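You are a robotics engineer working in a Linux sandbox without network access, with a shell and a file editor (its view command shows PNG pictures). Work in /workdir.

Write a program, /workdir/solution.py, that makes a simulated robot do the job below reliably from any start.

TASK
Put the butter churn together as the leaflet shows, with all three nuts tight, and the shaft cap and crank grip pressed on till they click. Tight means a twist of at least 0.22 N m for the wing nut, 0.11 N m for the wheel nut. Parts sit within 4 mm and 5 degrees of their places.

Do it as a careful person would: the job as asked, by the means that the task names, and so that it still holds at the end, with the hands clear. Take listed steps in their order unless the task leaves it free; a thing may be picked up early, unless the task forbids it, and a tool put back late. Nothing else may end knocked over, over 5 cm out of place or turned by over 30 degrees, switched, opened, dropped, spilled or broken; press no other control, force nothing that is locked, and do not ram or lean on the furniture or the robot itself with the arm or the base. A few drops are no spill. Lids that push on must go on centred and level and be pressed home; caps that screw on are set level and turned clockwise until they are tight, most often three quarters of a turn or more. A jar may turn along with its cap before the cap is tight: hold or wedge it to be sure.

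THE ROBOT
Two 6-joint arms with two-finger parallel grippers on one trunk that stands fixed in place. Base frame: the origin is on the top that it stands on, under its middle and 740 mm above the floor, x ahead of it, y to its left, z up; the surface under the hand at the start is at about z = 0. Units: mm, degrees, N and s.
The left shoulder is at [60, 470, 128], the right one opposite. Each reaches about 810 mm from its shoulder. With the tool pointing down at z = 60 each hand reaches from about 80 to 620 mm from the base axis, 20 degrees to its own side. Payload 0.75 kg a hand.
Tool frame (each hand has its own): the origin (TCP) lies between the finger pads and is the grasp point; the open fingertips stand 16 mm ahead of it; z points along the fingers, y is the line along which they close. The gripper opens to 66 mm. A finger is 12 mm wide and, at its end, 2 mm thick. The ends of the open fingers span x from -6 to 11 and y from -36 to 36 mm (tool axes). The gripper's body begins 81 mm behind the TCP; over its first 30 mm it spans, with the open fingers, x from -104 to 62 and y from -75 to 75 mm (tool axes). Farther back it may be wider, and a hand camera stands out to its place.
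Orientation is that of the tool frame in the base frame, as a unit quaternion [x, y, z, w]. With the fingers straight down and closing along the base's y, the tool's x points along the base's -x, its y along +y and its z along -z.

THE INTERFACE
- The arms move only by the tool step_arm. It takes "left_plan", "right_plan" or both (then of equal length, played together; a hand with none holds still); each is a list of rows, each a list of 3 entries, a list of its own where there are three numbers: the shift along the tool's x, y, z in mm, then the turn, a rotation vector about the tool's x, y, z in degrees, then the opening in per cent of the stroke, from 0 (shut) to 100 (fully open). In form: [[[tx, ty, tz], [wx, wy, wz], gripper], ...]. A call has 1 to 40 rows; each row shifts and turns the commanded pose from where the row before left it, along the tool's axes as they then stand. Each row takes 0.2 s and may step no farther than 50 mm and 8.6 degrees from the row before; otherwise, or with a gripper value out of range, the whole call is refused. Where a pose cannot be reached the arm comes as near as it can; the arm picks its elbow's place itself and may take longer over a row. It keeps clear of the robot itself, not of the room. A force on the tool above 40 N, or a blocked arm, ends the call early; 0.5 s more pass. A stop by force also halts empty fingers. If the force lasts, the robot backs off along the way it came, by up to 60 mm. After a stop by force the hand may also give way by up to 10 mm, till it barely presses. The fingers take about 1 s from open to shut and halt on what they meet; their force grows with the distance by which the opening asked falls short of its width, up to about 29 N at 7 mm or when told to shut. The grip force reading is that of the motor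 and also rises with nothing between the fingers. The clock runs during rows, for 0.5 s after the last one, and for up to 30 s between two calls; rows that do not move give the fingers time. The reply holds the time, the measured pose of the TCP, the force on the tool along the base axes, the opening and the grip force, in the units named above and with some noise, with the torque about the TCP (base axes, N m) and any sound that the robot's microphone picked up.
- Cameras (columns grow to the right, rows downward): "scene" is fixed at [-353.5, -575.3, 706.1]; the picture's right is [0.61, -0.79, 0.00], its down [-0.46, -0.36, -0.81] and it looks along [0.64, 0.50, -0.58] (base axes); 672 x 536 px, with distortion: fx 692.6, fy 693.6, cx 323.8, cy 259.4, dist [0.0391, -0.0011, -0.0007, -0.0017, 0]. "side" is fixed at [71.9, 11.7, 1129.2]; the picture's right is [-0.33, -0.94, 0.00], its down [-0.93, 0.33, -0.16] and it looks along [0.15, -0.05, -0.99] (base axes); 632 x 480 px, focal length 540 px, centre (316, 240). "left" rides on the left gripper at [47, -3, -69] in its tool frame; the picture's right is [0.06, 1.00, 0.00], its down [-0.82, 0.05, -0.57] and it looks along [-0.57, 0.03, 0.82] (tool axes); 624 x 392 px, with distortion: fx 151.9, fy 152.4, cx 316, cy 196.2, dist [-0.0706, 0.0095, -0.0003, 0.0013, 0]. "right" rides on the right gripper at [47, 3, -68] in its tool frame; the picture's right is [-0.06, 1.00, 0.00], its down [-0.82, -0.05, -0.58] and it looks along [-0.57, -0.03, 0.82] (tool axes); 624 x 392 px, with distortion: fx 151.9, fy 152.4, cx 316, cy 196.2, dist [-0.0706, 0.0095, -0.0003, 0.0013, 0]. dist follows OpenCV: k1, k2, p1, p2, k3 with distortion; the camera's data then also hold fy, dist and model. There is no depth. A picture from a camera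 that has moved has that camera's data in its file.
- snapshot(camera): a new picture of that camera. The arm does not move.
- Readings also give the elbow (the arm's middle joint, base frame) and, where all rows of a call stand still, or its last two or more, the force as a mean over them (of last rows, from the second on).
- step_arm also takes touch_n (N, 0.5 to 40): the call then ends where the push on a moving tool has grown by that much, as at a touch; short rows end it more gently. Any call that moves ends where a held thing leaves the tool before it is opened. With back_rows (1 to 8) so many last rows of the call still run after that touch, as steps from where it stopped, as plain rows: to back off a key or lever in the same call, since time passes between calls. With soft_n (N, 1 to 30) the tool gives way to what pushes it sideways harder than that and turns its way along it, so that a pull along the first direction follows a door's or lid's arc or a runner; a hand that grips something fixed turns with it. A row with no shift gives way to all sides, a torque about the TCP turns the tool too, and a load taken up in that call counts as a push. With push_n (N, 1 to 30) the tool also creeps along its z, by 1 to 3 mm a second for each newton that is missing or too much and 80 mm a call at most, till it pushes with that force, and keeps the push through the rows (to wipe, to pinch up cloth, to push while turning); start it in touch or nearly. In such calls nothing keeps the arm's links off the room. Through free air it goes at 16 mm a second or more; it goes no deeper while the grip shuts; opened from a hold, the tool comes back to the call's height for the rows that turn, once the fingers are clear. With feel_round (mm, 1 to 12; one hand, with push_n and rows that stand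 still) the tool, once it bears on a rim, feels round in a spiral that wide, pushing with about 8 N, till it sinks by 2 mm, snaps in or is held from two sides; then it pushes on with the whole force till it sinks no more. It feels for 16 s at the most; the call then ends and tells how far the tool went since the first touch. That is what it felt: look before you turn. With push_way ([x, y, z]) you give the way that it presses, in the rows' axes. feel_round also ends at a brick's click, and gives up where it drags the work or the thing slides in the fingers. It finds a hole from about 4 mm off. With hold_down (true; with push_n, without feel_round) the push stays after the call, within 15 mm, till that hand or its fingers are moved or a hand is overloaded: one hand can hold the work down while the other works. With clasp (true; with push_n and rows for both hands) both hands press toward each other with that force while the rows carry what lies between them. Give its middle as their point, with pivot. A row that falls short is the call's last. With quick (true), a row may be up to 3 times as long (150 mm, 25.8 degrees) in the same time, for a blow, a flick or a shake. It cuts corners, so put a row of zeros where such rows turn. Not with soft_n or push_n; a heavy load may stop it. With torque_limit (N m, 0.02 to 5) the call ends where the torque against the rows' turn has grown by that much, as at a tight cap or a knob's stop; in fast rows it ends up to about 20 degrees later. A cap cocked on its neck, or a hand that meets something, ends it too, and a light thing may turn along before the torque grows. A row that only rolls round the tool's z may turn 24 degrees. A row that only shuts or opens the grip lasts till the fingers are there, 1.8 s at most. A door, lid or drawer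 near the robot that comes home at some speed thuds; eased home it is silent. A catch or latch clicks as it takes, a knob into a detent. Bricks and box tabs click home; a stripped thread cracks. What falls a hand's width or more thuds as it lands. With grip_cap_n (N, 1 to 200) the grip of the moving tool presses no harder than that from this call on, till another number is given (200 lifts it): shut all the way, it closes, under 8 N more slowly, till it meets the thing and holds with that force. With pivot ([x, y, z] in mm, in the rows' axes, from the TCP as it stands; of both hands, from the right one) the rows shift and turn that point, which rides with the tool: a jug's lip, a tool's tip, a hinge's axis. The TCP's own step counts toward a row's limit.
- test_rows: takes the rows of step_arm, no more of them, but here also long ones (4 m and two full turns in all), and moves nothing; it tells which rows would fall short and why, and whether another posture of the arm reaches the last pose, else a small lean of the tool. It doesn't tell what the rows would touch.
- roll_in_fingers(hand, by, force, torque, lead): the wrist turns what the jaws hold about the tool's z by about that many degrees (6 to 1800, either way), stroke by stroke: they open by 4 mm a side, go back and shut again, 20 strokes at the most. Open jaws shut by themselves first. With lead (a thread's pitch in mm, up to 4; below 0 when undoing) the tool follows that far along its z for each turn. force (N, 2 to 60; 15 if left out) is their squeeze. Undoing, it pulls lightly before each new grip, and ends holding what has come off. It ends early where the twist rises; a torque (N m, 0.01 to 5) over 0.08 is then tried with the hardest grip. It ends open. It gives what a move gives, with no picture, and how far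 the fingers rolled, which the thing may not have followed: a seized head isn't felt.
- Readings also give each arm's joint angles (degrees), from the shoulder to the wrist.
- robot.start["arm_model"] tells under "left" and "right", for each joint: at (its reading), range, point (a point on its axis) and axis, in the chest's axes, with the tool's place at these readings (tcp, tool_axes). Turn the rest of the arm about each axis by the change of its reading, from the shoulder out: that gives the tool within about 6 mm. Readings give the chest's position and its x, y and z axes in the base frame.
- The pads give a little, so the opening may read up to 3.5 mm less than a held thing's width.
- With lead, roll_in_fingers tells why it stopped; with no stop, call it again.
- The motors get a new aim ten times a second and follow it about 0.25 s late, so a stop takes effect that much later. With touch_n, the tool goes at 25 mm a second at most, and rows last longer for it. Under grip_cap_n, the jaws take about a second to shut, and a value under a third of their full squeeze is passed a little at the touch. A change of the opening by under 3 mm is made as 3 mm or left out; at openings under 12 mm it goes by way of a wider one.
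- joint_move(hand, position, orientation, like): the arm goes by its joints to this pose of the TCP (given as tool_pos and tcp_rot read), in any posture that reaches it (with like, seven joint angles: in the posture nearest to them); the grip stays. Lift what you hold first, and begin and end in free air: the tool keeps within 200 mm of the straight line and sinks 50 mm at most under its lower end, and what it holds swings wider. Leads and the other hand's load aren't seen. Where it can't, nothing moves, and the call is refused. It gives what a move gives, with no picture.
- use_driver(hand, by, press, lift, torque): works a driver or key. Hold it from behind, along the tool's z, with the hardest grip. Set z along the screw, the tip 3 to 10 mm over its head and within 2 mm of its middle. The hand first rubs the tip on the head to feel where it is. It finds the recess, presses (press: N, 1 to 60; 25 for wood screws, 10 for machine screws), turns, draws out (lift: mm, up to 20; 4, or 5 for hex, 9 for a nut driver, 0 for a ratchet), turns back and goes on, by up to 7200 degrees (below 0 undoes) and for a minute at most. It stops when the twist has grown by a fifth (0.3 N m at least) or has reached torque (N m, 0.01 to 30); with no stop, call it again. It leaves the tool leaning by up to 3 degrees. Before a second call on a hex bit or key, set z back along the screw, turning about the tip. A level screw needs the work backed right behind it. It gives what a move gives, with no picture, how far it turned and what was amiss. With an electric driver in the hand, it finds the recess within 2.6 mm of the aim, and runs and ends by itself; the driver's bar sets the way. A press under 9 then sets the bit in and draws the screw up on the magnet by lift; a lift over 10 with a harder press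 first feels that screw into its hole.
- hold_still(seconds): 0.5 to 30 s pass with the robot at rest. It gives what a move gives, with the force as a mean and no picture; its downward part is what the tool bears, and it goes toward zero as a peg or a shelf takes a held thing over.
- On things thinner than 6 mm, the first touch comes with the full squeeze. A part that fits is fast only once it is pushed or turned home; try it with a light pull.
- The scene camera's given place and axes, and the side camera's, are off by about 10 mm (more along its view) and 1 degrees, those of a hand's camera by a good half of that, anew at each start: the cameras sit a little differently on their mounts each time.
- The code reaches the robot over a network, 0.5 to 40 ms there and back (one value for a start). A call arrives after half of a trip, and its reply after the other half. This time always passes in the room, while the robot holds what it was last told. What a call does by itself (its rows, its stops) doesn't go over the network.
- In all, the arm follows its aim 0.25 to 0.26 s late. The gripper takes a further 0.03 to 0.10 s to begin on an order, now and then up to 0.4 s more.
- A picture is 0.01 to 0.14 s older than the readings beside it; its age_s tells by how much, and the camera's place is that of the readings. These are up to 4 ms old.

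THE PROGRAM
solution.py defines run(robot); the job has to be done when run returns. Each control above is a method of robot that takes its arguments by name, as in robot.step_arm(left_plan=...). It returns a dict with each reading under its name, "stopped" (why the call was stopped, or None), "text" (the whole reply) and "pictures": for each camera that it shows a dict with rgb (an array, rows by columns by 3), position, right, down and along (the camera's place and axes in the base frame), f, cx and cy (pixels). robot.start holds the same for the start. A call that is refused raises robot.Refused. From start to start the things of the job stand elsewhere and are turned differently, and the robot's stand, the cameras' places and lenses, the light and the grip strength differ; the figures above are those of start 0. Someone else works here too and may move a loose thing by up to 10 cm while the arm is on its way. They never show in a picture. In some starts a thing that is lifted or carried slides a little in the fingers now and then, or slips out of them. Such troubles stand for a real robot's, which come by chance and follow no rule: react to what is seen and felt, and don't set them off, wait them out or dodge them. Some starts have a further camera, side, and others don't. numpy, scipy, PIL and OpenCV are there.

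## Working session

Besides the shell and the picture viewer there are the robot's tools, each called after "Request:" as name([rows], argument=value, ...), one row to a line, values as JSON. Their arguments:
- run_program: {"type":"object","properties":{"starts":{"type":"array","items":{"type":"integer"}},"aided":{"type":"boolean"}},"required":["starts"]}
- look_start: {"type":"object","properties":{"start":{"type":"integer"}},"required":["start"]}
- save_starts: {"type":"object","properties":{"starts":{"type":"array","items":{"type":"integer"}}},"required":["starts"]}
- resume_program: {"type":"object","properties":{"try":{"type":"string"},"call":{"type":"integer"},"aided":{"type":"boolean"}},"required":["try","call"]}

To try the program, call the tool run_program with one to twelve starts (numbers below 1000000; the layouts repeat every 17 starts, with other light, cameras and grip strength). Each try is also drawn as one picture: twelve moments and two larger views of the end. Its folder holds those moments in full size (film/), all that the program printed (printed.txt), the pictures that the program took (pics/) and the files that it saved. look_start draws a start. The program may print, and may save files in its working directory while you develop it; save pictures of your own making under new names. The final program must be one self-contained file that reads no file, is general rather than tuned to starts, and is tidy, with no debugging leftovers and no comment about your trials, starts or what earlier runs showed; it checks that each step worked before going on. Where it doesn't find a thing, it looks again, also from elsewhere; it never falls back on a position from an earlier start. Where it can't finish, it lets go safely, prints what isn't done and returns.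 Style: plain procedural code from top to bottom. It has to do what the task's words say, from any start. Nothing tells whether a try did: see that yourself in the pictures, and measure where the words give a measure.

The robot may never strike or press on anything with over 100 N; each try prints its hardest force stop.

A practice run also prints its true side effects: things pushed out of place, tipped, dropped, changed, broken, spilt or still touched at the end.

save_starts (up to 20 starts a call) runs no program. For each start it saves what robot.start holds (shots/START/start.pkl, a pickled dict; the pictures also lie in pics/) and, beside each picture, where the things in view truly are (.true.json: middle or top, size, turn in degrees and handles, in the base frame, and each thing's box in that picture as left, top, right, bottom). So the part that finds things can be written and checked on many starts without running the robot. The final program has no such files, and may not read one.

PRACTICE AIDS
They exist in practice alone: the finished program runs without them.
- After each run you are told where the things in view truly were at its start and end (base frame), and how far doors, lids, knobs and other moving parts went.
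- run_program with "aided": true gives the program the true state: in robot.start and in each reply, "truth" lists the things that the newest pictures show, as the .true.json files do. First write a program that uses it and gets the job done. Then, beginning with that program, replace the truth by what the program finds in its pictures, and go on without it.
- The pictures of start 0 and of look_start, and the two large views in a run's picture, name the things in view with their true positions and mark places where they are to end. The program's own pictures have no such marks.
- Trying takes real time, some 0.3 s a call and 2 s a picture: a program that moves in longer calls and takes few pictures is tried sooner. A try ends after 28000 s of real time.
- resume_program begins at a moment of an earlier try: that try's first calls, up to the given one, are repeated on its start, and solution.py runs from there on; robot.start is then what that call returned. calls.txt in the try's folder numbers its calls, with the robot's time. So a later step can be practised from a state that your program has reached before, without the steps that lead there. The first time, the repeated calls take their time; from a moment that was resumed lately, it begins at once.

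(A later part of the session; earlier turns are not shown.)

```bash
cd /workdir; cat src/g_handle.py src/h_seat.py
```

```text
# ---------------------------------------------------------------- taking parts and setting them down

# How each upright part is taken: radius and height of the point between the pads, the lowest level for the
# fingertips, the width there, and the bearings of the closing line.
ALL_ROUND = range(0, 180, 15)
GRIPS = {
    "jar": (50.5, 97, 82, 3, range(0, 360, 15)),
    "shaft": (0, 124, 110, 7, ALL_ROUND),
    "paddle": (27, 23, 15, 6, range(0, 360, 90)),
    "seal": (49.2, 12, 3, 11.6, range(0, 360, 15)),
    "lid": (0, 21, 16, 24, ALL_ROUND),
    "wing nut": (0, 9, 5, 15.6, [90]),
    "cork": (0, 19, 13, 26, ALL_ROUND),
    "pinion": (0, 6, 2.5, 26.5, range(18, 180, 36)),
    "cap": (0, 8, 3, 16, ALL_ROUND),
    "spacer": (0, 7, 2.5, 19, ALL_ROUND),
    "wheel": (0, 15, 11.5, 22, ALL_ROUND),
    "wheel nut": (0, 16, 9, 22.6, np.arange(22.5, 180, 45)),
    "grip": (0, 39, 28, 20.6, ALL_ROUND),
}
# For a part on its side: the height along its axis at which it is taken, the width there, and how far the hand can
# lean over when it stands the part up.
LYING_GRIPS = {"wing nut": (15.5, 36, 46), "grip": (38, 20.6, 58)}
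PITCHES, LYING_PITCHES = (0, 15, -15, 30, -30), (0, 20, -20, 39, -39)


def named(name, slot=0):
    return [part for part in world.parts if part.name == name][slot]


def upright(part):
    return part.axes[2, 2] > 0.9


def middle(part):
    return part.p + part.axes[:, 2] * (part.shape.height - 10) / 2


def grasps(part, pitches, rolls=(0,)):
    """The ways to take a part: pose of the tool, the point between the pads and the part's width there."""
    if upright(part):
        radius, height, floor, width, bearings = GRIPS[part.name]
        own = bearing(part.axes[:, 0])
        spots = [(part.p + part.axes @ polar(radius, b, height), own + b + 90 * (part.name == "paddle")) for b in bearings]
        floor += part.p[2]
    else:
        height, width, _ = LYING_GRIPS[part.name]
        spots, floor = [(part.p + height * part.axes[:, 2], bearing(part.axes[:, 2]) + 90)], 1.5
    top = part.p[2] + (part.shape.balls @ np.r_[part.axes[2], 1]).max()
    for point, closing in spots:
        for yaw in (closing + 90, closing - 90):
            for pitch in pitches:
                for roll in rolls:
                    axes = facing(yaw, pitch) @ rot_x(roll)
                    tip = floor + 5 * abs(axes[2, 0]) + (width / 2 + 2) * abs(axes[2, 1])
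                    beyond = max((point[2] - tip) / -axes[2, 2], 2.5)
                    p = point + axes @ [-PAD, 0, beyond - 16]
                    yield Record(p=p, axes=axes, point=point, width=width, opening=width + 16, pitch=pitch, roll=roll,
                                 rise=max(top - tip, 0) + 16, in_hand=(part.p - p) @ axes, in_hand_axes=axes.T @ part.axes)


def strain_of_pose(arm, p, axes, rise, opening, balls, margin):
    """How awkward it is to come down to a pose from above; None if it cannot be done."""
    if not (within_reach(arm, p, axes, 598) and within_reach(arm, p + rise * UP, axes, 598)):
        return None
    q = joints_for(arm, p, axes)
    gap = clearance(arm, q, balls, opening)
    if gap > margin:
        gap = min(gap, clearance(arm, joints_for(arm, p + rise * UP, axes), balls, opening))
    if gap < margin:
        return None
    stretch = norm(p - WRIST * axes[:, 2] - arm.shoulder)
    return 0.05 * abs(q[5]) + 0.1 * abs(q[3]) + 0.5 * max(stretch - 575, 0) + 1.5 * max(14 - gap, 0)


def pegs(part):
    """The balls of a part's axle or pin, which the hand must keep off."""
    balls = part.shape.balls
    return balls[(part.name in ("lid", "wheel")) & (balls[:, 2] > 15) & (norm(balls[:, :2]) > 20)]


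def ranked_grasps(arm, part, pitches, rolls=(0,)):
    balls, ranked = np.vstack([things(but=part), moved(pegs(part), part.p, part.axes)]), []
    for grasp in grasps(part, pitches, rolls):
        cost = strain_of_pose(arm, grasp.p, grasp.axes, grasp.rise + 10, grasp.opening, balls, 3 if part.p[2] < 9 else 0)
        if cost is not None:
            grasp.cost = cost + 0.6 * abs(grasp.pitch) + 2 * abs(grasp.roll)
            ranked.append(grasp)
    return sorted(ranked, key=lambda grasp: grasp.cost)


def holding_pose(hold, p, axes):
    """The tool's pose that puts a held part at this pose."""
    tool = axes @ hold.in_hand_axes.T
    return p - tool @ hold.in_hand, tool


def neighbours(part, within=130):
    return [other for other in world.parts if other is not getattr(part, "stands_for", part) and other.found
            and norm((other.p - part.p)[:2]) < within]


def refit(part, views, spread=3.0):
    """Fits a resting part to some views; gives the support."""
    yaw = 2 * spread if part.shape.period or not upright(part) else 0
    part.p, part.axes, support = fit(views, part.shape, part.p, part.axes, [spread, spread, 0, 0, 0, yaw], neighbours(part),
                                     middle(part))
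    return support


def carry_along(arm):
    """Updates the held part's pose from the tool's."""
    part = arm.held
    part.p, part.axes = arm.p + arm.axes @ part.in_hand, arm.axes @ part.in_hand_axes


def take(arm, part, grasp):
    """Takes a part with the grasp, as it lies now, and lifts it a little."""
    make_way(arm)
    set_fingers(arm, grasp.opening)
    p, axes = holding_pose(grasp, part.p, part.axes)
    travel(arm, p + (grasp.rise + 10) * UP, axes)
    views = [look(arm)]
    support = refit(part, views)
    note('hover', part.name, arm.name, grasp.pitch, '%.2f' % support)
    if support < 0.2:
        raise Trouble("the %s is not where it was" % part.name)
    p, axes = holding_pose(grasp, part.p, part.axes)
    settle(arm, p + grasp.rise * UP, axes, 0.9, tries=3)
    shift(arm, p - arm.p, step=8)
    if abs(p[2] - arm.p[2]) > 1.2:
        shift(arm, (p[2] - arm.p[2]) * UP)
    part.support = refit(part, views + [look(arm)], 1.5)
    set_fingers(arm, 0)
    note('at grasp', (arm.p - p) @ axes, '%.2f' % part.support, 'opening', arm.opening, grasp.width)
    if not grasp.width - 6 < arm.opening < grasp.width + 4:
        set_fingers(arm, grasp.opening)
        move_to(arm, arm.p + (grasp.rise + 10) * UP)
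        raise Trouble("the fingers have not got hold of the %s" % part.name)
    arm.held, part.grasp, part.width, part.in_holder = part, grasp, grasp.width, False
    part.in_hand, part.in_hand_axes = (part.p - arm.p) @ arm.axes, arm.axes.T @ part.axes
    part.pinch = (grasp.point - grasp.p) @ grasp.axes
    part.in_hand[1] = grasp.in_hand[1]
    move_to(arm, arm.p + 30 * UP, step=8)
    measure_hold(arm, look(arm))


def measure_hold(arm, view, spread=(1.5, 1.5, 0.3, 1.5, 2, 3)):
    """Finds how the held part sits in the fingers, where it may have slid."""
    part = arm.held
    p, axes = view.p + view.axes @ part.in_hand, view.axes @ part.in_hand_axes
    spread = np.array(spread) * [1, 1, 1, 1, 1, part.shape.period > 0 or part.name in ("jar", "seal")]
    pinch = view.p + view.axes @ part.pinch
    fits = [fit([view], part.shape, p, axes, spread, (), pinch, view.axes)]
    if fits[0][2] < 0.85 * part.support:
        fits.append(fit([view], part.shape, p, axes, spread * [2, 1, 10, 2, 4, 4], (), pinch, view.axes))
    note('hold', part.name, [((f[0] - p) @ view.axes, rot_vector(axes.T @ f[1]) @ part.in_hand_axes.T, round(f[2], 2)) for f in fits])
    p, axes, support = fits[-1] if fits[-1][2] > fits[0][2] + 0.04 else fits[0]
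    part.in_hand, part.in_hand_axes = (p - view.p) @ view.axes, view.axes.T @ axes
    carry_along(arm)
    return support


def relax(arm):
    """Takes the strain out of the arm where it stands."""
    drive(arm, [arm.q - sag(arm.q)], 4)


def let_go(arm):
    part = arm.held
    carry_along(arm)
    relax(arm)
    set_fingers(arm, part.grasp.opening)
    arm.held = None
    move_to(arm, arm.p + (part.grasp.rise + 10) * UP, step=10)


def footprint(part):
    return moved(part.shape.balls, part.p, part.axes) * [1, 1, 0, 1]


def free_spots(part, keep_off):
    """Spots of the table with room for a part, the roomy and near ones first."""
    spots = MAP[::8, ::8].reshape(-1, 3).astype(float)
    reach = np.min([norm((spots - arm.shoulder)[:, :2]) for arm in world.arms], 0)
    spots = np.array([spot for spot in spots[(reach > 240) & (reach < 545)] if cv2.pointPolygonTest(world.table, spot[:2], False) > 0])
    balls = np.vstack([footprint(other) for other in world.parts if other.found and other is not part] + list(keep_off)
                      + [TRUNK[TRUNK[:, 2] < 120] + [0, 0, 0, 25], world.leaflet_balls + [0, 0, 0, 25]])
    spare = np.array([(norm(balls[:, :2] - spot[:2]) - balls[:, 3]).min() for spot in spots])
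    spare -= part.shape.radius if upright(part) else part.shape.height - 10
    order = np.argsort(0.15 * norm(spots - part.p) - np.minimum(spare, 55))
    return spots[order][spare[order] > 14]


def set_down_poses(part, grasp, spot):
    """Poses of a held part on the table at a spot: upright, if it stands or is held so that it can be stood up."""
    axes = part.axes
    if not upright(part) and abs(grasp.pitch) > 35 and grasp.axes[:, 2] @ at_height(axes[:, 2], 0) < 0:
        way = np.cross(axes[:, 2], UP)
        axes = rot(way / norm(way) * min(np.arccos(axes[2, 2]) / DEG, abs(grasp.pitch) + LYING_GRIPS[part.name][2])) @ axes
        spot = spot + 7.6 * norm(axes[:2, 2]) * UP
    elif not upright(part):
        spot = spot + part.p[2] * UP
    return [(spot, rot_z(yaw) @ axes) for yaw in range(0, 360, 20)]


def at_rest(part, p, axes):
    """The part as it will rest once it is let go at this pose."""
    if axes[2, 2] > 0.9:
        p, axes = at_height(p, 0), rot_z(bearing(axes[:, 0]))
    return Record(**{**vars(part), "p": p, "axes": axes, "stands_for": part})


def plan_shifting(part, spots, suits):
    """An arm and a grasp with which a part can be brought to one of the spots so that it suits there, and its pose."""
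    choices = [(not upright(at_rest(part, *set_down_poses(part, grasp, np.zeros(3))[0])), grasp.cost, arm.name, n, arm, grasp)
               for arm in world.arms
               for n, grasp in enumerate(ranked_grasps(arm, part, PITCHES if upright(part) else LYING_PITCHES, (0, 7, -7)))]
    balls, tried = things(but=part), {}
    for *_, arm, grasp in sorted(choices):
        kind = arm.name, grasp.pitch, grasp.roll, round(grasp.in_hand_axes[0, 2])
        tried[kind] = tried.get(kind, 0) + 1
        if tried[kind] > 2:
            continue
        for spot in [spot for spot in spots if norm((spot - arm.shoulder)[:2]) < 585 + 3 * abs(grasp.pitch)][:25]:
            poses = [(strain_of_pose(arm, *holding_pose(grasp, p, axes), grasp.rise + 14, grasp.opening, balls, 4), n, p, axes)
                     for n, (p, axes) in enumerate(set_down_poses(part, grasp, spot))]
            for _, _, p, axes in sorted(pose for pose in poses if pose[0] is not None)[:4]:
                if suits(at_rest(part, p, axes)):
                    return arm, grasp, p, axes
    return None


def shift_part(part, arm, grasp, p, axes):
    """Takes a part and sets it down elsewhere on the table."""
    note('shift', part.name, arm.name, grasp.pitch, grasp.roll, part.p, '->', p, axes[:, 2])
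    take(arm, part, grasp)
    tool = holding_pose(grasp, p, axes)[1]
    tool_p = p - tool @ part.in_hand
    travel(arm, tool_p + 24 * UP, tool)
    settle(arm, tool_p + 14 * UP, tool, 2, tries=1)
    shift(arm, (tool_p[2] - arm.p[2] - 2) * UP)
    note('set down', arm.p - tool_p, arm.force)
    let_go(arm)
    rest = at_rest(part, p, axes)
    part.p, part.axes = at_height(part.p, rest.p[2]), rest.axes
    support = refit(part, [look(arm)], 4)
    note('rests', part.p, '%.2f' % support, seen(part.name))


# ---------------------------------------------------------------- putting a part in its place

# Where each part belongs: the part that it sits on, its place in that one's axes (one for each of its kind), and how
# far above its place it first meets something.
PLACES = {
    "jar": ("base", [(0, 0, 10)], 5.5),
    "shaft": ("jar", [(0, 0, 6.5)], 25),
    "paddle": ("shaft", [(0, 0, 29.5), (0, 0, 59.5)], None),
    "seal": ("jar", [(0, 0, 101)], 11),
    "lid": ("base", [(0, 0, 125)], 23),
    "wing nut": ("lid", [(STUD, 0, 14), (-STUD, 0, 14)], 12),
    "cork": ("lid", [(0, CORK_HOLE, 3)], 11),
    "pinion": ("shaft", [(0, 0, 134.5)], None),
    "cap": ("shaft", [(0, 0, 151.5)], None),
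    "spacer": ("lid", [(0, AXLE, 14)], 41),
    "wheel": ("lid", [(0, AXLE, 26)], 29),
    "wheel nut": ("lid", [(0, AXLE, 47)], 12),
    "grip": ("wheel", [(CRANK, 0, 12)], 15),
}
SHAFT_LENGTH = 158
NUTS = ("wing nut", "wheel nut")


def lid_yaw():
    """The lid's turn on the studs that has its axle on the far side."""
    axes = named("base").axes
    return bearing(axes[:, 0]) + 180 * (axes[0, 1] < 0)


def seat_of(part):
    """Where a part belongs as the churn stands now: its place, the mouth where it starts on, and the turns that fit."""
    host, places, entry = PLACES[part.name]
    host, shaft = named(host), named("shaft")
    p = host.p + host.axes @ places[part.slot]
    mouth = shaft.p + SHAFT_LENGTH * shaft.axes[:, 2] if entry is None or part.name == "lid" else p + entry * UP
    if part.name == "lid":
        yaws = [lid_yaw(), lid_yaw() + 180]
    elif part.name in ("paddle", "pinion"):
        yaws = bearing(shaft.axes[:, 0]) + np.arange(0, 360, 90)
    elif part.name == "wheel":
        pinion = named("pinion")
        line = bearing(p - pinion.p)
        tooth = wrap(bearing(pinion.axes[:, 0]) + 18 - line, 36)
        yaws = line - tooth * 10 / 32 + 11.25 * np.array([8, -8, 6, -6, 4, -4, 2, -2, 0])
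    else:
        yaws = range(0, 360, 15)
    return Record(p=p, mouth=mouth, turns=[rot_z(yaw) for yaw in yaws])


def best_turn(arm, part, grasp, seat, balls):
    """The cost and the axes of the handiest turn in which a grasp can bring the part to its seat, or None."""
    lowest = at_height(seat.p, release_level(part, seat))
    rise = max(seat.mouth[2] + 15 - lowest[2], grasp.rise + 10, 125 * (part.name == "shaft"))
    costs = [strain_of_pose(arm, *holding_pose(grasp, lowest, axes), rise, grasp.opening, balls, 0.5) for axes in seat.turns]
    extra = 100 if part.name == "lid" else 1.5 if part.name == "wheel" else 0
    return min(((cost + extra * n, n, axes) for n, (cost, axes) in enumerate(zip(costs, seat.turns)) if cost is not None), default=None)


def release_level(part, seat):
    """The paddles slide the last of their way down the shaft by themselves."""
    return max(seat.p[2], 94) if part.name == "paddle" else seat.p[2]


def plan_fitting(arm, part, seat):
    """A grasp that suits both ends of the part's way: its cost, the arm and the grasp; or None."""
    pitches = (0,) if part.name in NUTS else PITCHES + (40,) * (part.name == "shaft")
    balls, best = things(but=part), None
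    for grasp in ranked_grasps(arm, part, pitches):
        if best and best[0] < grasp.cost + 2:
            break
        turn = None if part.name == "paddle" and grasp.in_hand[0] < 0 else best_turn(arm, part, grasp, seat, balls)
        if turn and (best is None or turn[0] + grasp.cost < best[0]):
            best = turn[0] + grasp.cost, arm, grasp
    return best


def fetch(part, seat):
    """Takes the part with the hand that can best put it on; first brings it within reach, or stands it up, if need be."""
    for _ in range(4):
        examine(part)
        plans = [plan for arm in world.arms for plan in [upright(part) and plan_fitting(arm, part, seat)] if plan]
        if plans:
            _, arm, grasp = min(plans, key=lambda plan: plan[0])
            take(arm, part, grasp)
            return arm
        spots = free_spots(part, [np.array([np.r_[named("base").p, 110]])])
        handy = [spot for spot in spots if norm((spot - world.worker.shoulder)[:2]) < 560]
        plan = (plan_shifting(part, handy, lambda rest: not upright(rest) or plan_fitting(world.worker, rest, seat))
                or plan_shifting(part, sorted(spots, key=lambda spot: norm(spot - world.worker.shoulder)), lambda rest: True))
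        if not plan:
            break
        shift_part(part, *plan)
    raise Trouble("the %s cannot be taken" % part.name)


def gauge(view, parts):
    """How far a view shows fitted parts from where they are taken to be."""
    tracks = [track for part in parts for track in edge_tracks([view], part.shape, part.p, part.axes,
                                                               neighbours(part), part.p, np.eye(3))]
    total, stiffness = np.zeros(3), np.array([0.5, 0.5, 8.0])
    for reach in (3, 2, 2) if tracks else ():
        shifted = [(slopes, pixels + motion[:, :, :3] @ total, normals, motion) for slopes, pixels, normals, motion in tracks]
        misfit, weight, change = edge_misfits(shifted, reach)
        a, step = change[:, :3], np.zeros(3)
        for _ in range(3):
            w = weight / (1 + ((misfit - a @ step) / 0.6) ** 2) / 1.5 ** 2
            step = np.linalg.solve(a.T @ (a * w[:, None]) + np.diag(stiffness), a.T @ (w * misfit) - total * stiffness)
        total += step
    return at_height(total, 0)


def landmarks(part):
    """The fitted parts by which a part is lined up with its mouth."""
    names = {"jar": ["base"], "shaft": ["jar"], "paddle": ["shaft"], "seal": ["jar", "base"], "lid": ["base", "seal"],
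             "wing nut": ["lid", "base"], "pinion": ["lid", "shaft"], "cap": ["lid", "pinion", "shaft"],
             "wheel nut": ["lid", "wheel"], "grip": ["lid", "wheel"]}.get(part.name, ["lid"])
    return [named(name) for name in names]


def lower_to(arm, z, step=4.0):
    shift(arm, (z - arm.held.p[2]) * UP, step=step)
    carry_along(arm)


def feel_for_mouth(arm):
    """Lets the held part feel round for the mouth that it stands on."""
    take_readings(world.robot.step_arm(**{arm.name + "_plan": [[[0, 0, 0], [0, 0, 0], 0]] * 3}, push_n=5, feel_round=3,
                                       push_way=(-arm.axes[2]).tolist()))
    arm.aim = arm.q.copy()
    note('felt', world.reply["stopped"], world.reply["text"][-300:])
    check_hold(arm)
    carry_along(arm)


def start_on(arm, part, seat, axes):
    """Lines the held part up over its mouth by sight and lowers it till it has entered."""
    hover = seat.mouth + 5 * UP
    travel(arm, *holding_pose(part, hover + 10 * UP, axes))
    for attempt in range(4):
        settle(arm, *holding_pose(part, hover, axes), 1.5, part.in_hand, tries=2)
        view = look(arm)
        measure_hold(arm, view)
        if part.name == "jar" and refit(Record(**vars(named("base")), stands_for=named("base")), [view], 1) < 0.2:
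            raise Trouble("the base is not where it was")
        off = gauge(view, landmarks(part))
        miss = settle(arm, *holding_pose(part, hover + off, axes), 0.45, part.in_hand)
        carry_along(arm)
        note('gauge', off, 'miss', miss, seen(part.name))
        entered = max(seat.mouth[2] - 3, seat.p[2] + 1.5 + 1.5 * (part.name == "cap"))
        lower_to(arm, max(seat.mouth[2] - 7, seat.p[2] - 3))
        note('entered', part.p - seat.mouth, arm.force)
        if part.p[2] > entered and attempt > 0:
            feel_for_mouth(arm)
            note('after feeling', part.p - seat.mouth, arm.force)
        if part.p[2] < entered:
            return
        relax(arm)
        move_to(arm, arm.p + 12 * UP)
    raise Trouble("the %s does not go on" % part.name)


def line_lid_up(arm, lid, seat, axes):
    """With the lid on the shaft, brings its holes over the studs."""
    lower_to(arm, seat.p[2] + PLACES["lid"][2] + 5)
    view = look(arm)
    measure_hold(arm, view)
    shift(arm, at_height(seat.p + gauge(view, [named("base")]) - lid.p, 0), rot_vector(axes @ lid.axes.T) * UP)
    carry_along(arm)


def put_on(arm, part, seat):
    """Brings the held part down into its place, as far as it will go; the hand keeps hold of it."""
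    turn = best_turn(arm, part, part.grasp, seat, things(but=part))
    if turn is None:
        raise Trouble("the %s cannot be brought to its place" % part.name)
    axes = turn[2]
    if part.name in NUTS:
        axes = rot_z(joints_for(arm, *holding_pose(part, seat.p, axes))[5] + 150) @ axes
    start_on(arm, part, seat, axes)
    if part.name == "lid":
        line_lid_up(arm, part, seat, axes)
    if part.name not in NUTS:
        lower_to(arm, release_level(part, seat) - 3, 6)
    note('down', part.p - seat.p, arm.force)
```

```bash
cd /workdir; cat src/i_screw.py src/m_steps.py src/l_base.py
```

```text
# ---------------------------------------------------------------- screwing and pressing

# For each nut: the thread's pitch, and the twist in N m, beyond the wrist's own friction, at which it is left.
THREADS = {"wing nut": (1.25, 0.45), "wheel nut": (1.0, 0.2)}


def wind(arm, nut, angle, pitch, pace, **options):
    """Takes the hand clockwise round the nut's axis, pace degrees a row, sinking by pitch a turn; gives the angle made."""
    count, roll = int(abs(angle) / pace) + 1, arm.q[5]
    joints = np.array([joints_for(arm, *holding_pose(nut.grasp, sunk(nut, pitch * a / 360), rot_z(-a) @ nut.axes))
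                       for a in np.linspace(0, angle, count + 1)])
    joints[:, 5] = np.unwrap(joints[:, 5], period=360)
    stopped = drive(arm, arm.aim + joints[1:] - joints[0], still=1, **options)
    return arm.q[5] - roll, stopped


def sunk(nut, by):
    return at_height(nut.p, max(nut.p[2] - by, nut.floor))


def turn_nut(arm, nut, angle, pace, **options):
    pitch = THREADS[nut.name][0]
    made, stopped = wind(arm, nut, angle, pitch, pace, **options)
    nut.p, nut.axes = sunk(nut, pitch * made / 360), rot_z(-made) @ nut.axes
    return made, stopped


def close_on_nut(arm, nut):
    """Lines the open fingers up with a nut on its thread, by sight, and shuts them on it."""
    nut.p, nut.axes, support = fit([look(arm)], nut.shape, nut.p, nut.axes, [2, 2, 0.2, 0, 0, min(nut.shape.period / 3, 35)])
    nut.p = sunk(nut, 0)
    p, axes = holding_pose(nut.grasp, nut.p, nut.axes)
    for _ in range(3):
        turn = rot_vector(axes @ arm.axes.T)
        if norm(p - arm.p) < 1.7 and norm(turn) < 4:
            break
        shift(arm, p - arm.p, turn, still=int(norm(turn) > 8))
    set_fingers(arm, 0)
    note('afresh', arm.opening, '%.1f' % arm.q[5], (nut.p - arm.p) @ arm.axes, '%.2f' % support, nut.p, seen(nut.name))
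    if arm.opening < nut.grasp.width - 8:
        leave_nut(arm, nut)
        raise Trouble("the %s is not on its thread" % nut.name)


def grip_afresh(arm, nut):
    set_fingers(arm, 2 * nut.shape.radius + 7)
    back = (arm.q[5] + 150) // nut.shape.period * nut.shape.period
    wind(arm, nut, -back, 0, 7)
    nut.axes = rot_z(back) @ nut.axes
    close_on_nut(arm, nut)


def twist(arm):
    return world.reply[arm.name + "_moment"][2]


def screw(arm, nut, most):
    """Turns a nut on by so many degrees at most; tells whether it has become tight."""
    tight = THREADS[nut.name][1]
    total, idle = 0, [0.14]
    while total < most - 10:
        if arm.q[5] > 110:
            grip_afresh(arm, nut)
        pace = 7 if nut.p[2] > nut.floor + 2 else 4.8
        made, stopped = turn_nut(arm, nut, min(150 - arm.q[5], most - total), pace, torque_limit=0.5 * tight)
        total += max(made, 10)
        note('stroke %.0f' % total, stopped, twist(arm))
        if not stopped:
            idle.append(twist(arm))
            continue
        for _ in range(30):
            if arm.q[5] > 160:
                grip_afresh(arm, nut)
            total += turn_nut(arm, nut, 4, 4)[0]
            note('  ', twist(arm), arm.opening)
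            if twist(arm) > np.median(idle) + tight:
                return True
    return False


def reach_for_nut(nut):
    """Shuts the fingers of a hand on a nut that is on its thread; gives the arm."""
    choices = [(arm is not world.worker, joints_for(arm, grasp.p, grasp.axes)[5], arm, grasp)
               for arm in world.arms for grasp in ranked_grasps(arm, nut, [0])]
    if not choices:
        raise Trouble("the %s cannot be reached" % nut.name)
    _, _, arm, nut.grasp = min(choices, key=lambda choice: choice[:2])
    make_way(arm)
    set_fingers(arm, 2 * nut.shape.radius + 7)
    travel(arm, nut.grasp.p + 30 * UP, nut.grasp.axes)
    move_to(arm, nut.grasp.p, nut.grasp.axes, 8)
    close_on_nut(arm, nut)
    return arm


def leave_nut(arm, nut):
    relax(arm)
    set_fingers(arm, 2 * nut.shape.radius + 7)
    move_to(arm, arm.p + 40 * UP)


def poise(at, opening, yaws):
    """The handiest arm and pose with the fingertips at a point of the churn."""
    balls = things()
    poses = [(arm, at - axes @ [PAD, 0, 16], axes, pitch) for arm in world.arms for pitch in (0, 10, 20) for yaw in yaws
             for axes in [facing(yaw, pitch)]]
    costs = [strain_of_pose(arm, p + 14 * UP, axes, 14, opening, balls, -5) for arm, p, axes, _ in poses]
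    costs = [(cost + 2 * pitch + 20 * (arm is not world.worker) + 0.1 * norm(rot_vector(axes @ arm.axes.T)), n)
             for n, (cost, (arm, _, axes, pitch)) in enumerate(zip(costs, poses)) if cost is not None]
    if not costs:
        raise Trouble("the top of the churn cannot be reached")
    arm, p, axes, _ = poses[min(costs)[1]]
    make_way(arm)
    set_fingers(arm, opening)
    travel(arm, p + 22 * UP, axes)
    return arm, p, axes


def press(part, force):
    """Presses down on a part's top with the shut fingertips, harder and harder till it clicks."""
    top, clicks = part.p + part.axes[:, 2] * (part.shape.height - 10), world.clicks
    arm, p, axes = poise(top, 0, range(0, 360, 15))
    settle(arm, p + 7 * UP, axes, 0.8, tries=4)
    shift(arm, -8 * UP)
    for _ in range(force // 4):
        if world.clicks > clicks or drive(arm, [arm.aim + strain(arm, -4 * UP, top)], still=2):
            break
        note('press', arm.p - p, arm.force, world.clicks)
    relax(arm)
    move_to(arm, p + 25 * UP, axes, 8)


def rock_wheel(wheel):
    """Nudges the crank pin to and fro, so that the wheel's teeth drop in between the pinion's."""
    pin = wheel.p + wheel.axes @ [CRANK, 0, 19]
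    out = bearing(pin - wheel.p)
    arm, p, axes = poise(pin, 14, (out, out + 180))
    settle(arm, p + 14 * UP, axes, 1.0, tries=3)
    shift(arm, p - arm.p)
    for side in (1, -1, 0):
        move_to(arm, p + polar(13 * side, out + 90), axes, 1.5)
    move_to(arm, p + 25 * UP, axes, 8)


# ---------------------------------------------------------------- the steps of the leaflet

ORDER = ("jar", "shaft", "paddle", "paddle", "seal", "lid", "wing nut", "wing nut", "cork", "pinion", "cap", "spacer",
         "wheel", "wheel nut", "grip")


def look_at_churn(part):
    """Looks at the churn round a part's place and brings the poses of all fitted parts up to date; gives the views."""
    base, shaft, lid, pinion, wheel = (named(name) for name in ("base", "shaft", "lid", "pinion", "wheel"))
    arm = world.worker
    make_way(arm)
    if part.name == "jar":
        views = look_round(arm, base.p + 60 * UP, 200, (52, 65), (-45, 45))
    else:
        target = at_height((base.p + seat_of(part).p) / 2, 160 if lid.fitted else 130)
        views = look_round(arm, target, 105 if lid.fitted else 120, (32, 45), (-70, 0, 70))
    host = lid if lid.fitted else base
    p, axes = host.p, host.axes
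    support = refit(host, views, 3)
    if support < 0.3:
        support = refit(host, views, 10)
    note('churn', host.name, len(views), host.p - p, rot_vector(host.axes @ axes.T)[2], '%.2f' % support)
    if support < 0.25:
        host.p, host.axes = p, axes
        if not named("jar").fitted:
            place_base()
        raise Trouble("the churn is not where it was")
    for other in world.parts:
        if other.fitted and other is not host:
            other.p, other.axes = host.p + host.axes @ axes.T @ (other.p - p), host.axes @ axes.T @ other.axes
    if shaft.fitted and not named("cap").fitted:
        shaft.p, shaft.axes, support = fit(views, shaft.shape, shaft.p, shaft.axes, [0.7, 0.7, 0, 1, 1, 30], neighbours(shaft))
        note('shaft', shaft.p - base.p, shaft.axes[:, 2], bearing(shaft.axes[:, 0]), '%.2f' % support, seen('shaft'))
    if pinion.fitted and not wheel.fitted:
        pinion.p, pinion.axes, support = fit(views, pinion.shape, pinion.p, pinion.axes, [0.5, 0.5, 0, 0, 0, 12], neighbours(pinion))
        note('pinion', bearing(pinion.axes[:, 0]), '%.2f' % support, seen('pinion'))
    if wheel.fitted:
        fit_closely(wheel, views)
    return views


def is_seated(part):
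    """Looks at a part that was let go on the churn; tells whether it sits in its place, and keeps its pose if not."""
    let_go_at, part.found = part.p[2], False
    views = look_at_churn(part)
    seat = seat_of(part)
    shape = world.shapes.get(part.name + " from afar", part.shape) if part.name != "pinion" else part.shape
    yaw, above = bearing(part.axes[:, 0]), max(let_go_at - seat.p[2], 6)
    turn = {"lid": 2, "wheel": 12, "paddle": 25, "pinion": 12, "shaft": 30, "wing nut": 40}.get(part.name, 0)
    others = neighbours(Record(p=seat.p, stands_for=part))
    home = fit(views, shape, seat.p, rot_z(yaw), [1.5, 1.5, 0.7, 1, 1, turn], others)
    high = fit(views, shape, seat.p + (above / 2 + 2) * UP, rot_z(yaw), [2, 2, above / 3, 4, 4, turn], others)
    part.p, part.axes, support = high if high[2] > home[2] + 0.04 else home
    off, tilt = part.p - seat.p, np.arccos(min(part.axes[2, 2], 1)) / DEG
    note('seated?', part.name, 'home', home[0] - seat.p, '%.2f' % home[2], 'high', high[0] - seat.p, '%.2f' % high[2], 'tilt %.1f' % tilt, seen(part.name))
    part.found = support > 0.15
    if not part.found:
        raise Trouble("the %s is not on the churn" % part.name)
    seated = norm(off[:2]) < 3.5 and off[2] < 2.2 and tilt < 4
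    if seated:
        part.p = at_height(part.p, seat.p[2])
    if part.name != "shaft":
        part.axes = rot_z(bearing(part.axes[:, 0]))
    return seated


def tighten(nut, arm=None):
    arm = arm or reach_for_nut(nut)
    tight = screw(arm, nut, 360 * (nut.p[2] - nut.floor + 3) / THREADS[nut.name][0])
    leave_nut(arm, nut)
    if not tight:
        raise Trouble("the %s does not become tight" % nut.name)


def screw_on(arm, nut, seat):
    """Screws the held nut down. The first wing nut stops short, so that it does not lever the lid up."""
    arm.held = None
    nut.p, nut.axes, nut.floor = at_height(nut.p, min(nut.p[2], seat.p[2] + 7)), rot_z(bearing(nut.axes[:, 0])), seat.p[2]
    if nut.name == "wing nut" and nut.slot == 0:
        screw(arm, nut, 1900)
        leave_nut(arm, nut)
    else:
        tighten(nut, arm)


def fit_part(part):
    """One try at a step of the leaflet."""
    arm = next((arm for arm in world.arms if arm.held is part), None)
    if not world.churn_seen:
        look_at_churn(part)
    world.churn_seen = False
    seat, clicks = seat_of(part), world.clicks
    arm = arm or fetch(part, seat)
    put_on(arm, part, seat)
    if part.name in NUTS:
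        screw_on(arm, part, seat)
    else:
        let_go(arm)
    if part.name in ("cork", "cap", "grip"):
        part.p, part.axes = at_height(part.p, max(part.p[2], seat.p[2])), np.eye(3)
        for force in (24, 36)[:1 if part.name == "cork" else 2]:
            if part.name == "cork" or world.clicks == clicks:
                press(part, force)
    seated = is_seated(part)
    for _ in range(3 if part.name == "wheel" else 0):
        if not seated:
            rock_wheel(part)
            seated = is_seated(part)
    if not seated:
        raise Trouble("the %s does not sit in its place" % part.name)
    if part.name in ("cap", "grip") and world.clicks == clicks:
        raise Trouble("the %s has not clicked" % part.name)
    part.fitted = world.churn_seen = True


def keep_trying(action, *arguments):
    """Does a step, and starts it again from where things are when something goes amiss."""
    for left in range(5, -1, -1):
        try:
            return action(*arguments)
        except Trouble as trouble:
            note('TROUBLE', trouble)
            if not left:
                raise
            print("Trying again:", trouble)


def make_parts():
    world.shapes, world.worker, world.churn_seen = make_shapes(), None, False
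    world.parts = [Record(name=name, slot=slot, shape=world.shapes[name], p=np.zeros(3), axes=np.eye(3), found=False,
                          fitted=False, looked_at=[], in_holder=name == "shaft")
                   for name in list(COLOURS) + ["shaft"] for slot in range(max(ORDER.count(name), 1))]


def prepare():
    place_base()
    clear_round_churn()
    named("base").fitted = True


def steps():
    """The job as a list of what is to be done: its name, the function and its arguments."""
    todo = [("finding the parts", survey), ("placing the base", prepare)]
    for n, name in enumerate(ORDER):
        part = named(name, ORDER[:n].count(name))
        todo.append(("the " + name, fit_part, part))
        if name == "wing nut" and part.slot == 1:
            todo.append(("tightening the first wing nut", tighten, named(name)))
    return todo


# ---------------------------------------------------------------- making room, and drawing the base within reach

WORK_REACH = 465  # farther from a shoulder than this, the hand cannot stand upright over the churn's top
TRAIL = 110  # the base swings in behind the stud that it is drawn by, like a trailer of this length


def drawn(p, axes, arm, length):
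    """The poses (place, axes, stud) through which the base goes while its nearer stud is drawn toward a shoulder."""
    side = np.sign(axes[:, 0] @ (arm.shoulder - p))
    stud, poses = p + side * STUD * axes[:, 0], []
    way = polar(1, bearing(arm.shoulder - stud))
    for _ in range(int(length / 10)):
        axes = rot_z(10 / TRAIL * np.cross(side * axes[:, 0], way)[2] / DEG) @ axes
        stud = stud + 10 * way
        poses.append((stud - side * STUD * axes[:, 0], axes, stud))
    return poses


def in_the_way(base, poses):
    """The things that the base, or the hand on its stud, would come too near on this way, and by how much."""
    others = [(part, footprint(part)) for part in world.parts if part.found and part is not base and part.name != "shaft"]
    others.append((None, np.vstack([TRUNK[TRUNK[:, 2] < 150], world.leaflet_balls[world.leaflet_balls[:, 2] < 60]]) * [1, 1, 0, 1]))
    near = []
    for part, balls in others:
        gaps = np.array([(box_gap((balls[:, :3] - p) @ axes, (-95, -65, -99), (95, 65, 99)) - balls[:, 3]).min()
                         for p, axes, _ in [(base.p, base.axes, None)] + poses])
        lack = (np.minimum(gaps[0] - 1, 10 + 0.5 * np.arange(len(gaps))) - gaps).max()
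        if part and part.name == "holder":
            lack = max([lack] + [60 - norm(stud - part.p) for _, _, stud in poses])
        if lack > 0:
            near.append((part, lack))
    return near


def shaft_pitch(p):
    """How far the hand that takes the shaft must lean to bring it over this place."""
    arm = nearest_arm(named("shaft").p)
    out = bearing(p - arm.shoulder)
    return next((pitch for pitch in range(0, 45, 5) if within_reach(arm, at_height(p, 280), facing(out, pitch), 594)), 200)


def plan_drawing(base):
    """The arm that is to work on the churn, the next pull (arm, length), the base's way, and the parts in that way."""
    plans = []
    for worker, helper in (world.arms, world.arms[::-1]):
        for first in (0, 30, 60, 90, 120):
            poses = drawn(base.p, base.axes, helper, first)
            p, axes = poses[-1][:2] if poses else (base.p, base.axes)
            if first or norm((p - worker.shoulder)[:2]) > WORK_REACH + 10:
                onward = drawn(p, axes, worker, 400)
                poses += onward[:1 + sum(norm((pose[0] - worker.shoulder)[:2]) > WORK_REACH for pose in onward)]
            near = in_the_way(base, poses)
            cost = sum(1 + 0.5 * lack if part is None or part.name == "holder" else 1.5 if part.name == "jar" else 1 for part, lack in near)
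            cost += len(poses) / 15 + 0.7 * (first > 0) + shaft_pitch(poses[-1][0] if poses else p) / 14
            cost -= 0.5 * (worker is world.worker)
            plans.append((cost, len(plans), worker, (helper, first) if first else (worker, 10 * len(poses)), poses,
                          [part for part, _ in near if part and part.name != "holder"]))
    note('plans', [(plan[2].name, round(plan[0], 1), plan[3][1], len(plan[4]), [part.name for part in plan[5]]) for plan in sorted(plans)[:4]])
    return min(plans)[2:]


def pull_base(arm, base, length):
    """Draws the base toward the arm's shoulder by its nearer stud."""
    stud = min((base.p + base.axes @ [side * STUD, 0, 85] for side in (1, -1)), key=lambda p: norm(p - arm.shoulder))
    out, balls = bearing(stud - arm.shoulder), things(but=base)
    poses = [(strain_of_pose(arm, stud - PAD * axes[:, 0], axes, 100, 30, balls, 5), pitch, turn, axes)
             for pitch in range(0, 45, 10) for turn in range(-90, 91, 30) for axes in [facing(out + turn, pitch)]]
    poses = [(cost + 0.5 * pitch + 0.1 * abs(turn), turn, pitch, axes) for cost, pitch, turn, axes in poses if cost is not None]
    if not poses:
        raise Trouble("the base cannot be taken hold of")
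    axes = min(poses)[3]
    grip = stud - PAD * axes[:, 0]
    make_way(arm)
    set_fingers(arm, 30)
    travel(arm, grip + 100 * UP, axes)
    if refit(base, [look(arm)], 2) < 0.25:
        raise Trouble("the base is not where it was")
    settle(arm, grip + 90 * UP, axes, 1.5, tries=2)
    move_to(arm, grip)
    set_fingers(arm, 0)
    start, poses = arm.p, drawn(base.p, base.axes, arm, length + 40)
    for _ in range(length // 15 + 4 if arm.opening > 2 else 0):
        left = length - norm((arm.p - start)[:2])
        if left < 5 or shift(arm, polar(-min(left, 25), out) + (start[2] - arm.p[2]) * UP, step=5):
            break
        note('pull', arm.p - start, arm.force)
    relax(arm)
    set_fingers(arm, 30)
    base.p, base.axes, _ = poses[np.clip(int(norm((arm.p - start)[:2]) / 10 - 0.5), 0, len(poses) - 1)]
    move_to(arm, arm.p + 95 * UP)
    views = look_round(arm, base.p + 30 * UP, 260, (60, 72), (0,))
    expected = base.p, bearing(base.axes[:, 0])
    base.found = refit(base, views, 9) > 0.3
    note('pulled', base.found, base.p - expected[0], bearing(base.axes[:, 0]) - expected[1], seen('base'))


def clear_away(part, keep_off):
    """Sets a part down out of the way, within the working arm's reach if it can be."""
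    examine(part)
    spots = free_spots(part, keep_off)
    plan = (plan_shifting(part, [spot for spot in spots if norm((spot - world.worker.shoulder)[:2]) < 550], lambda rest: True)
            or plan_shifting(part, spots, lambda rest: True))
    if plan:
        shift_part(part, *plan)
    return bool(plan)


def place_base():
    """Draws the base to where one arm can work on it from above, clearing its way first."""
    base = named("base")
    for _ in range(16):
        examine(base)
        world.worker, (arm, length), poses, blocking = plan_drawing(base)
        if not poses:
            return
        way = [np.array([np.r_[p + axes @ [x, 0, 0], 85] for p, axes, _ in poses for x in (-45, 45)] + [np.r_[poses[-1][0], 135]])]
        while blocking:
            cleared = next((part for part in blocking if clear_away(part, way)), None)
            if cleared is None:
                break
            blocking = [part for part in blocking if part is not cleared]
        pull_base(arm, base, length if length < 110 else 80)
    raise Trouble("the base cannot be brought within reach")


def clear_round_churn():
    """Moves away the parts that no hand could get at once the churn stands."""
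    base = named("base")
    stand_ins = [Record(**{**vars(named(name)), "p": base.p + z * UP, "axes": rot_z(lid_yaw()), "found": True})
                 for name, z in (("jar", 10), ("lid", 125))]
    stand_ins.append(Record(**{**vars(named("wheel")), "p": stand_ins[1].p + stand_ins[1].axes @ [0, AXLE, 26]}))
    for part in sorted(world.parts, key=lambda part: -norm(part.p - base.p)):
        if part.name in GRIPS and part.name not in ("jar", "shaft") and norm(part.p - base.p) < 220:
            others = [other for other in world.parts if other.name in ("base", "holder") or other is part]
            everything, world.parts = world.parts, others + stand_ins
            pitches = (0, 15, -15) if upright(part) else (39, -39)
            takes = [grasp for arm in world.arms for grasp in ranked_grasps(arm, part, pitches)
                     if set_down_poses(part, grasp, base.p)[0][1][2, 2] > 0.9]
            world.parts = everything
            if not takes:
                note('cramped', part.name)
                clear_away(part, [np.array([np.r_[base.p, 140]])])
```

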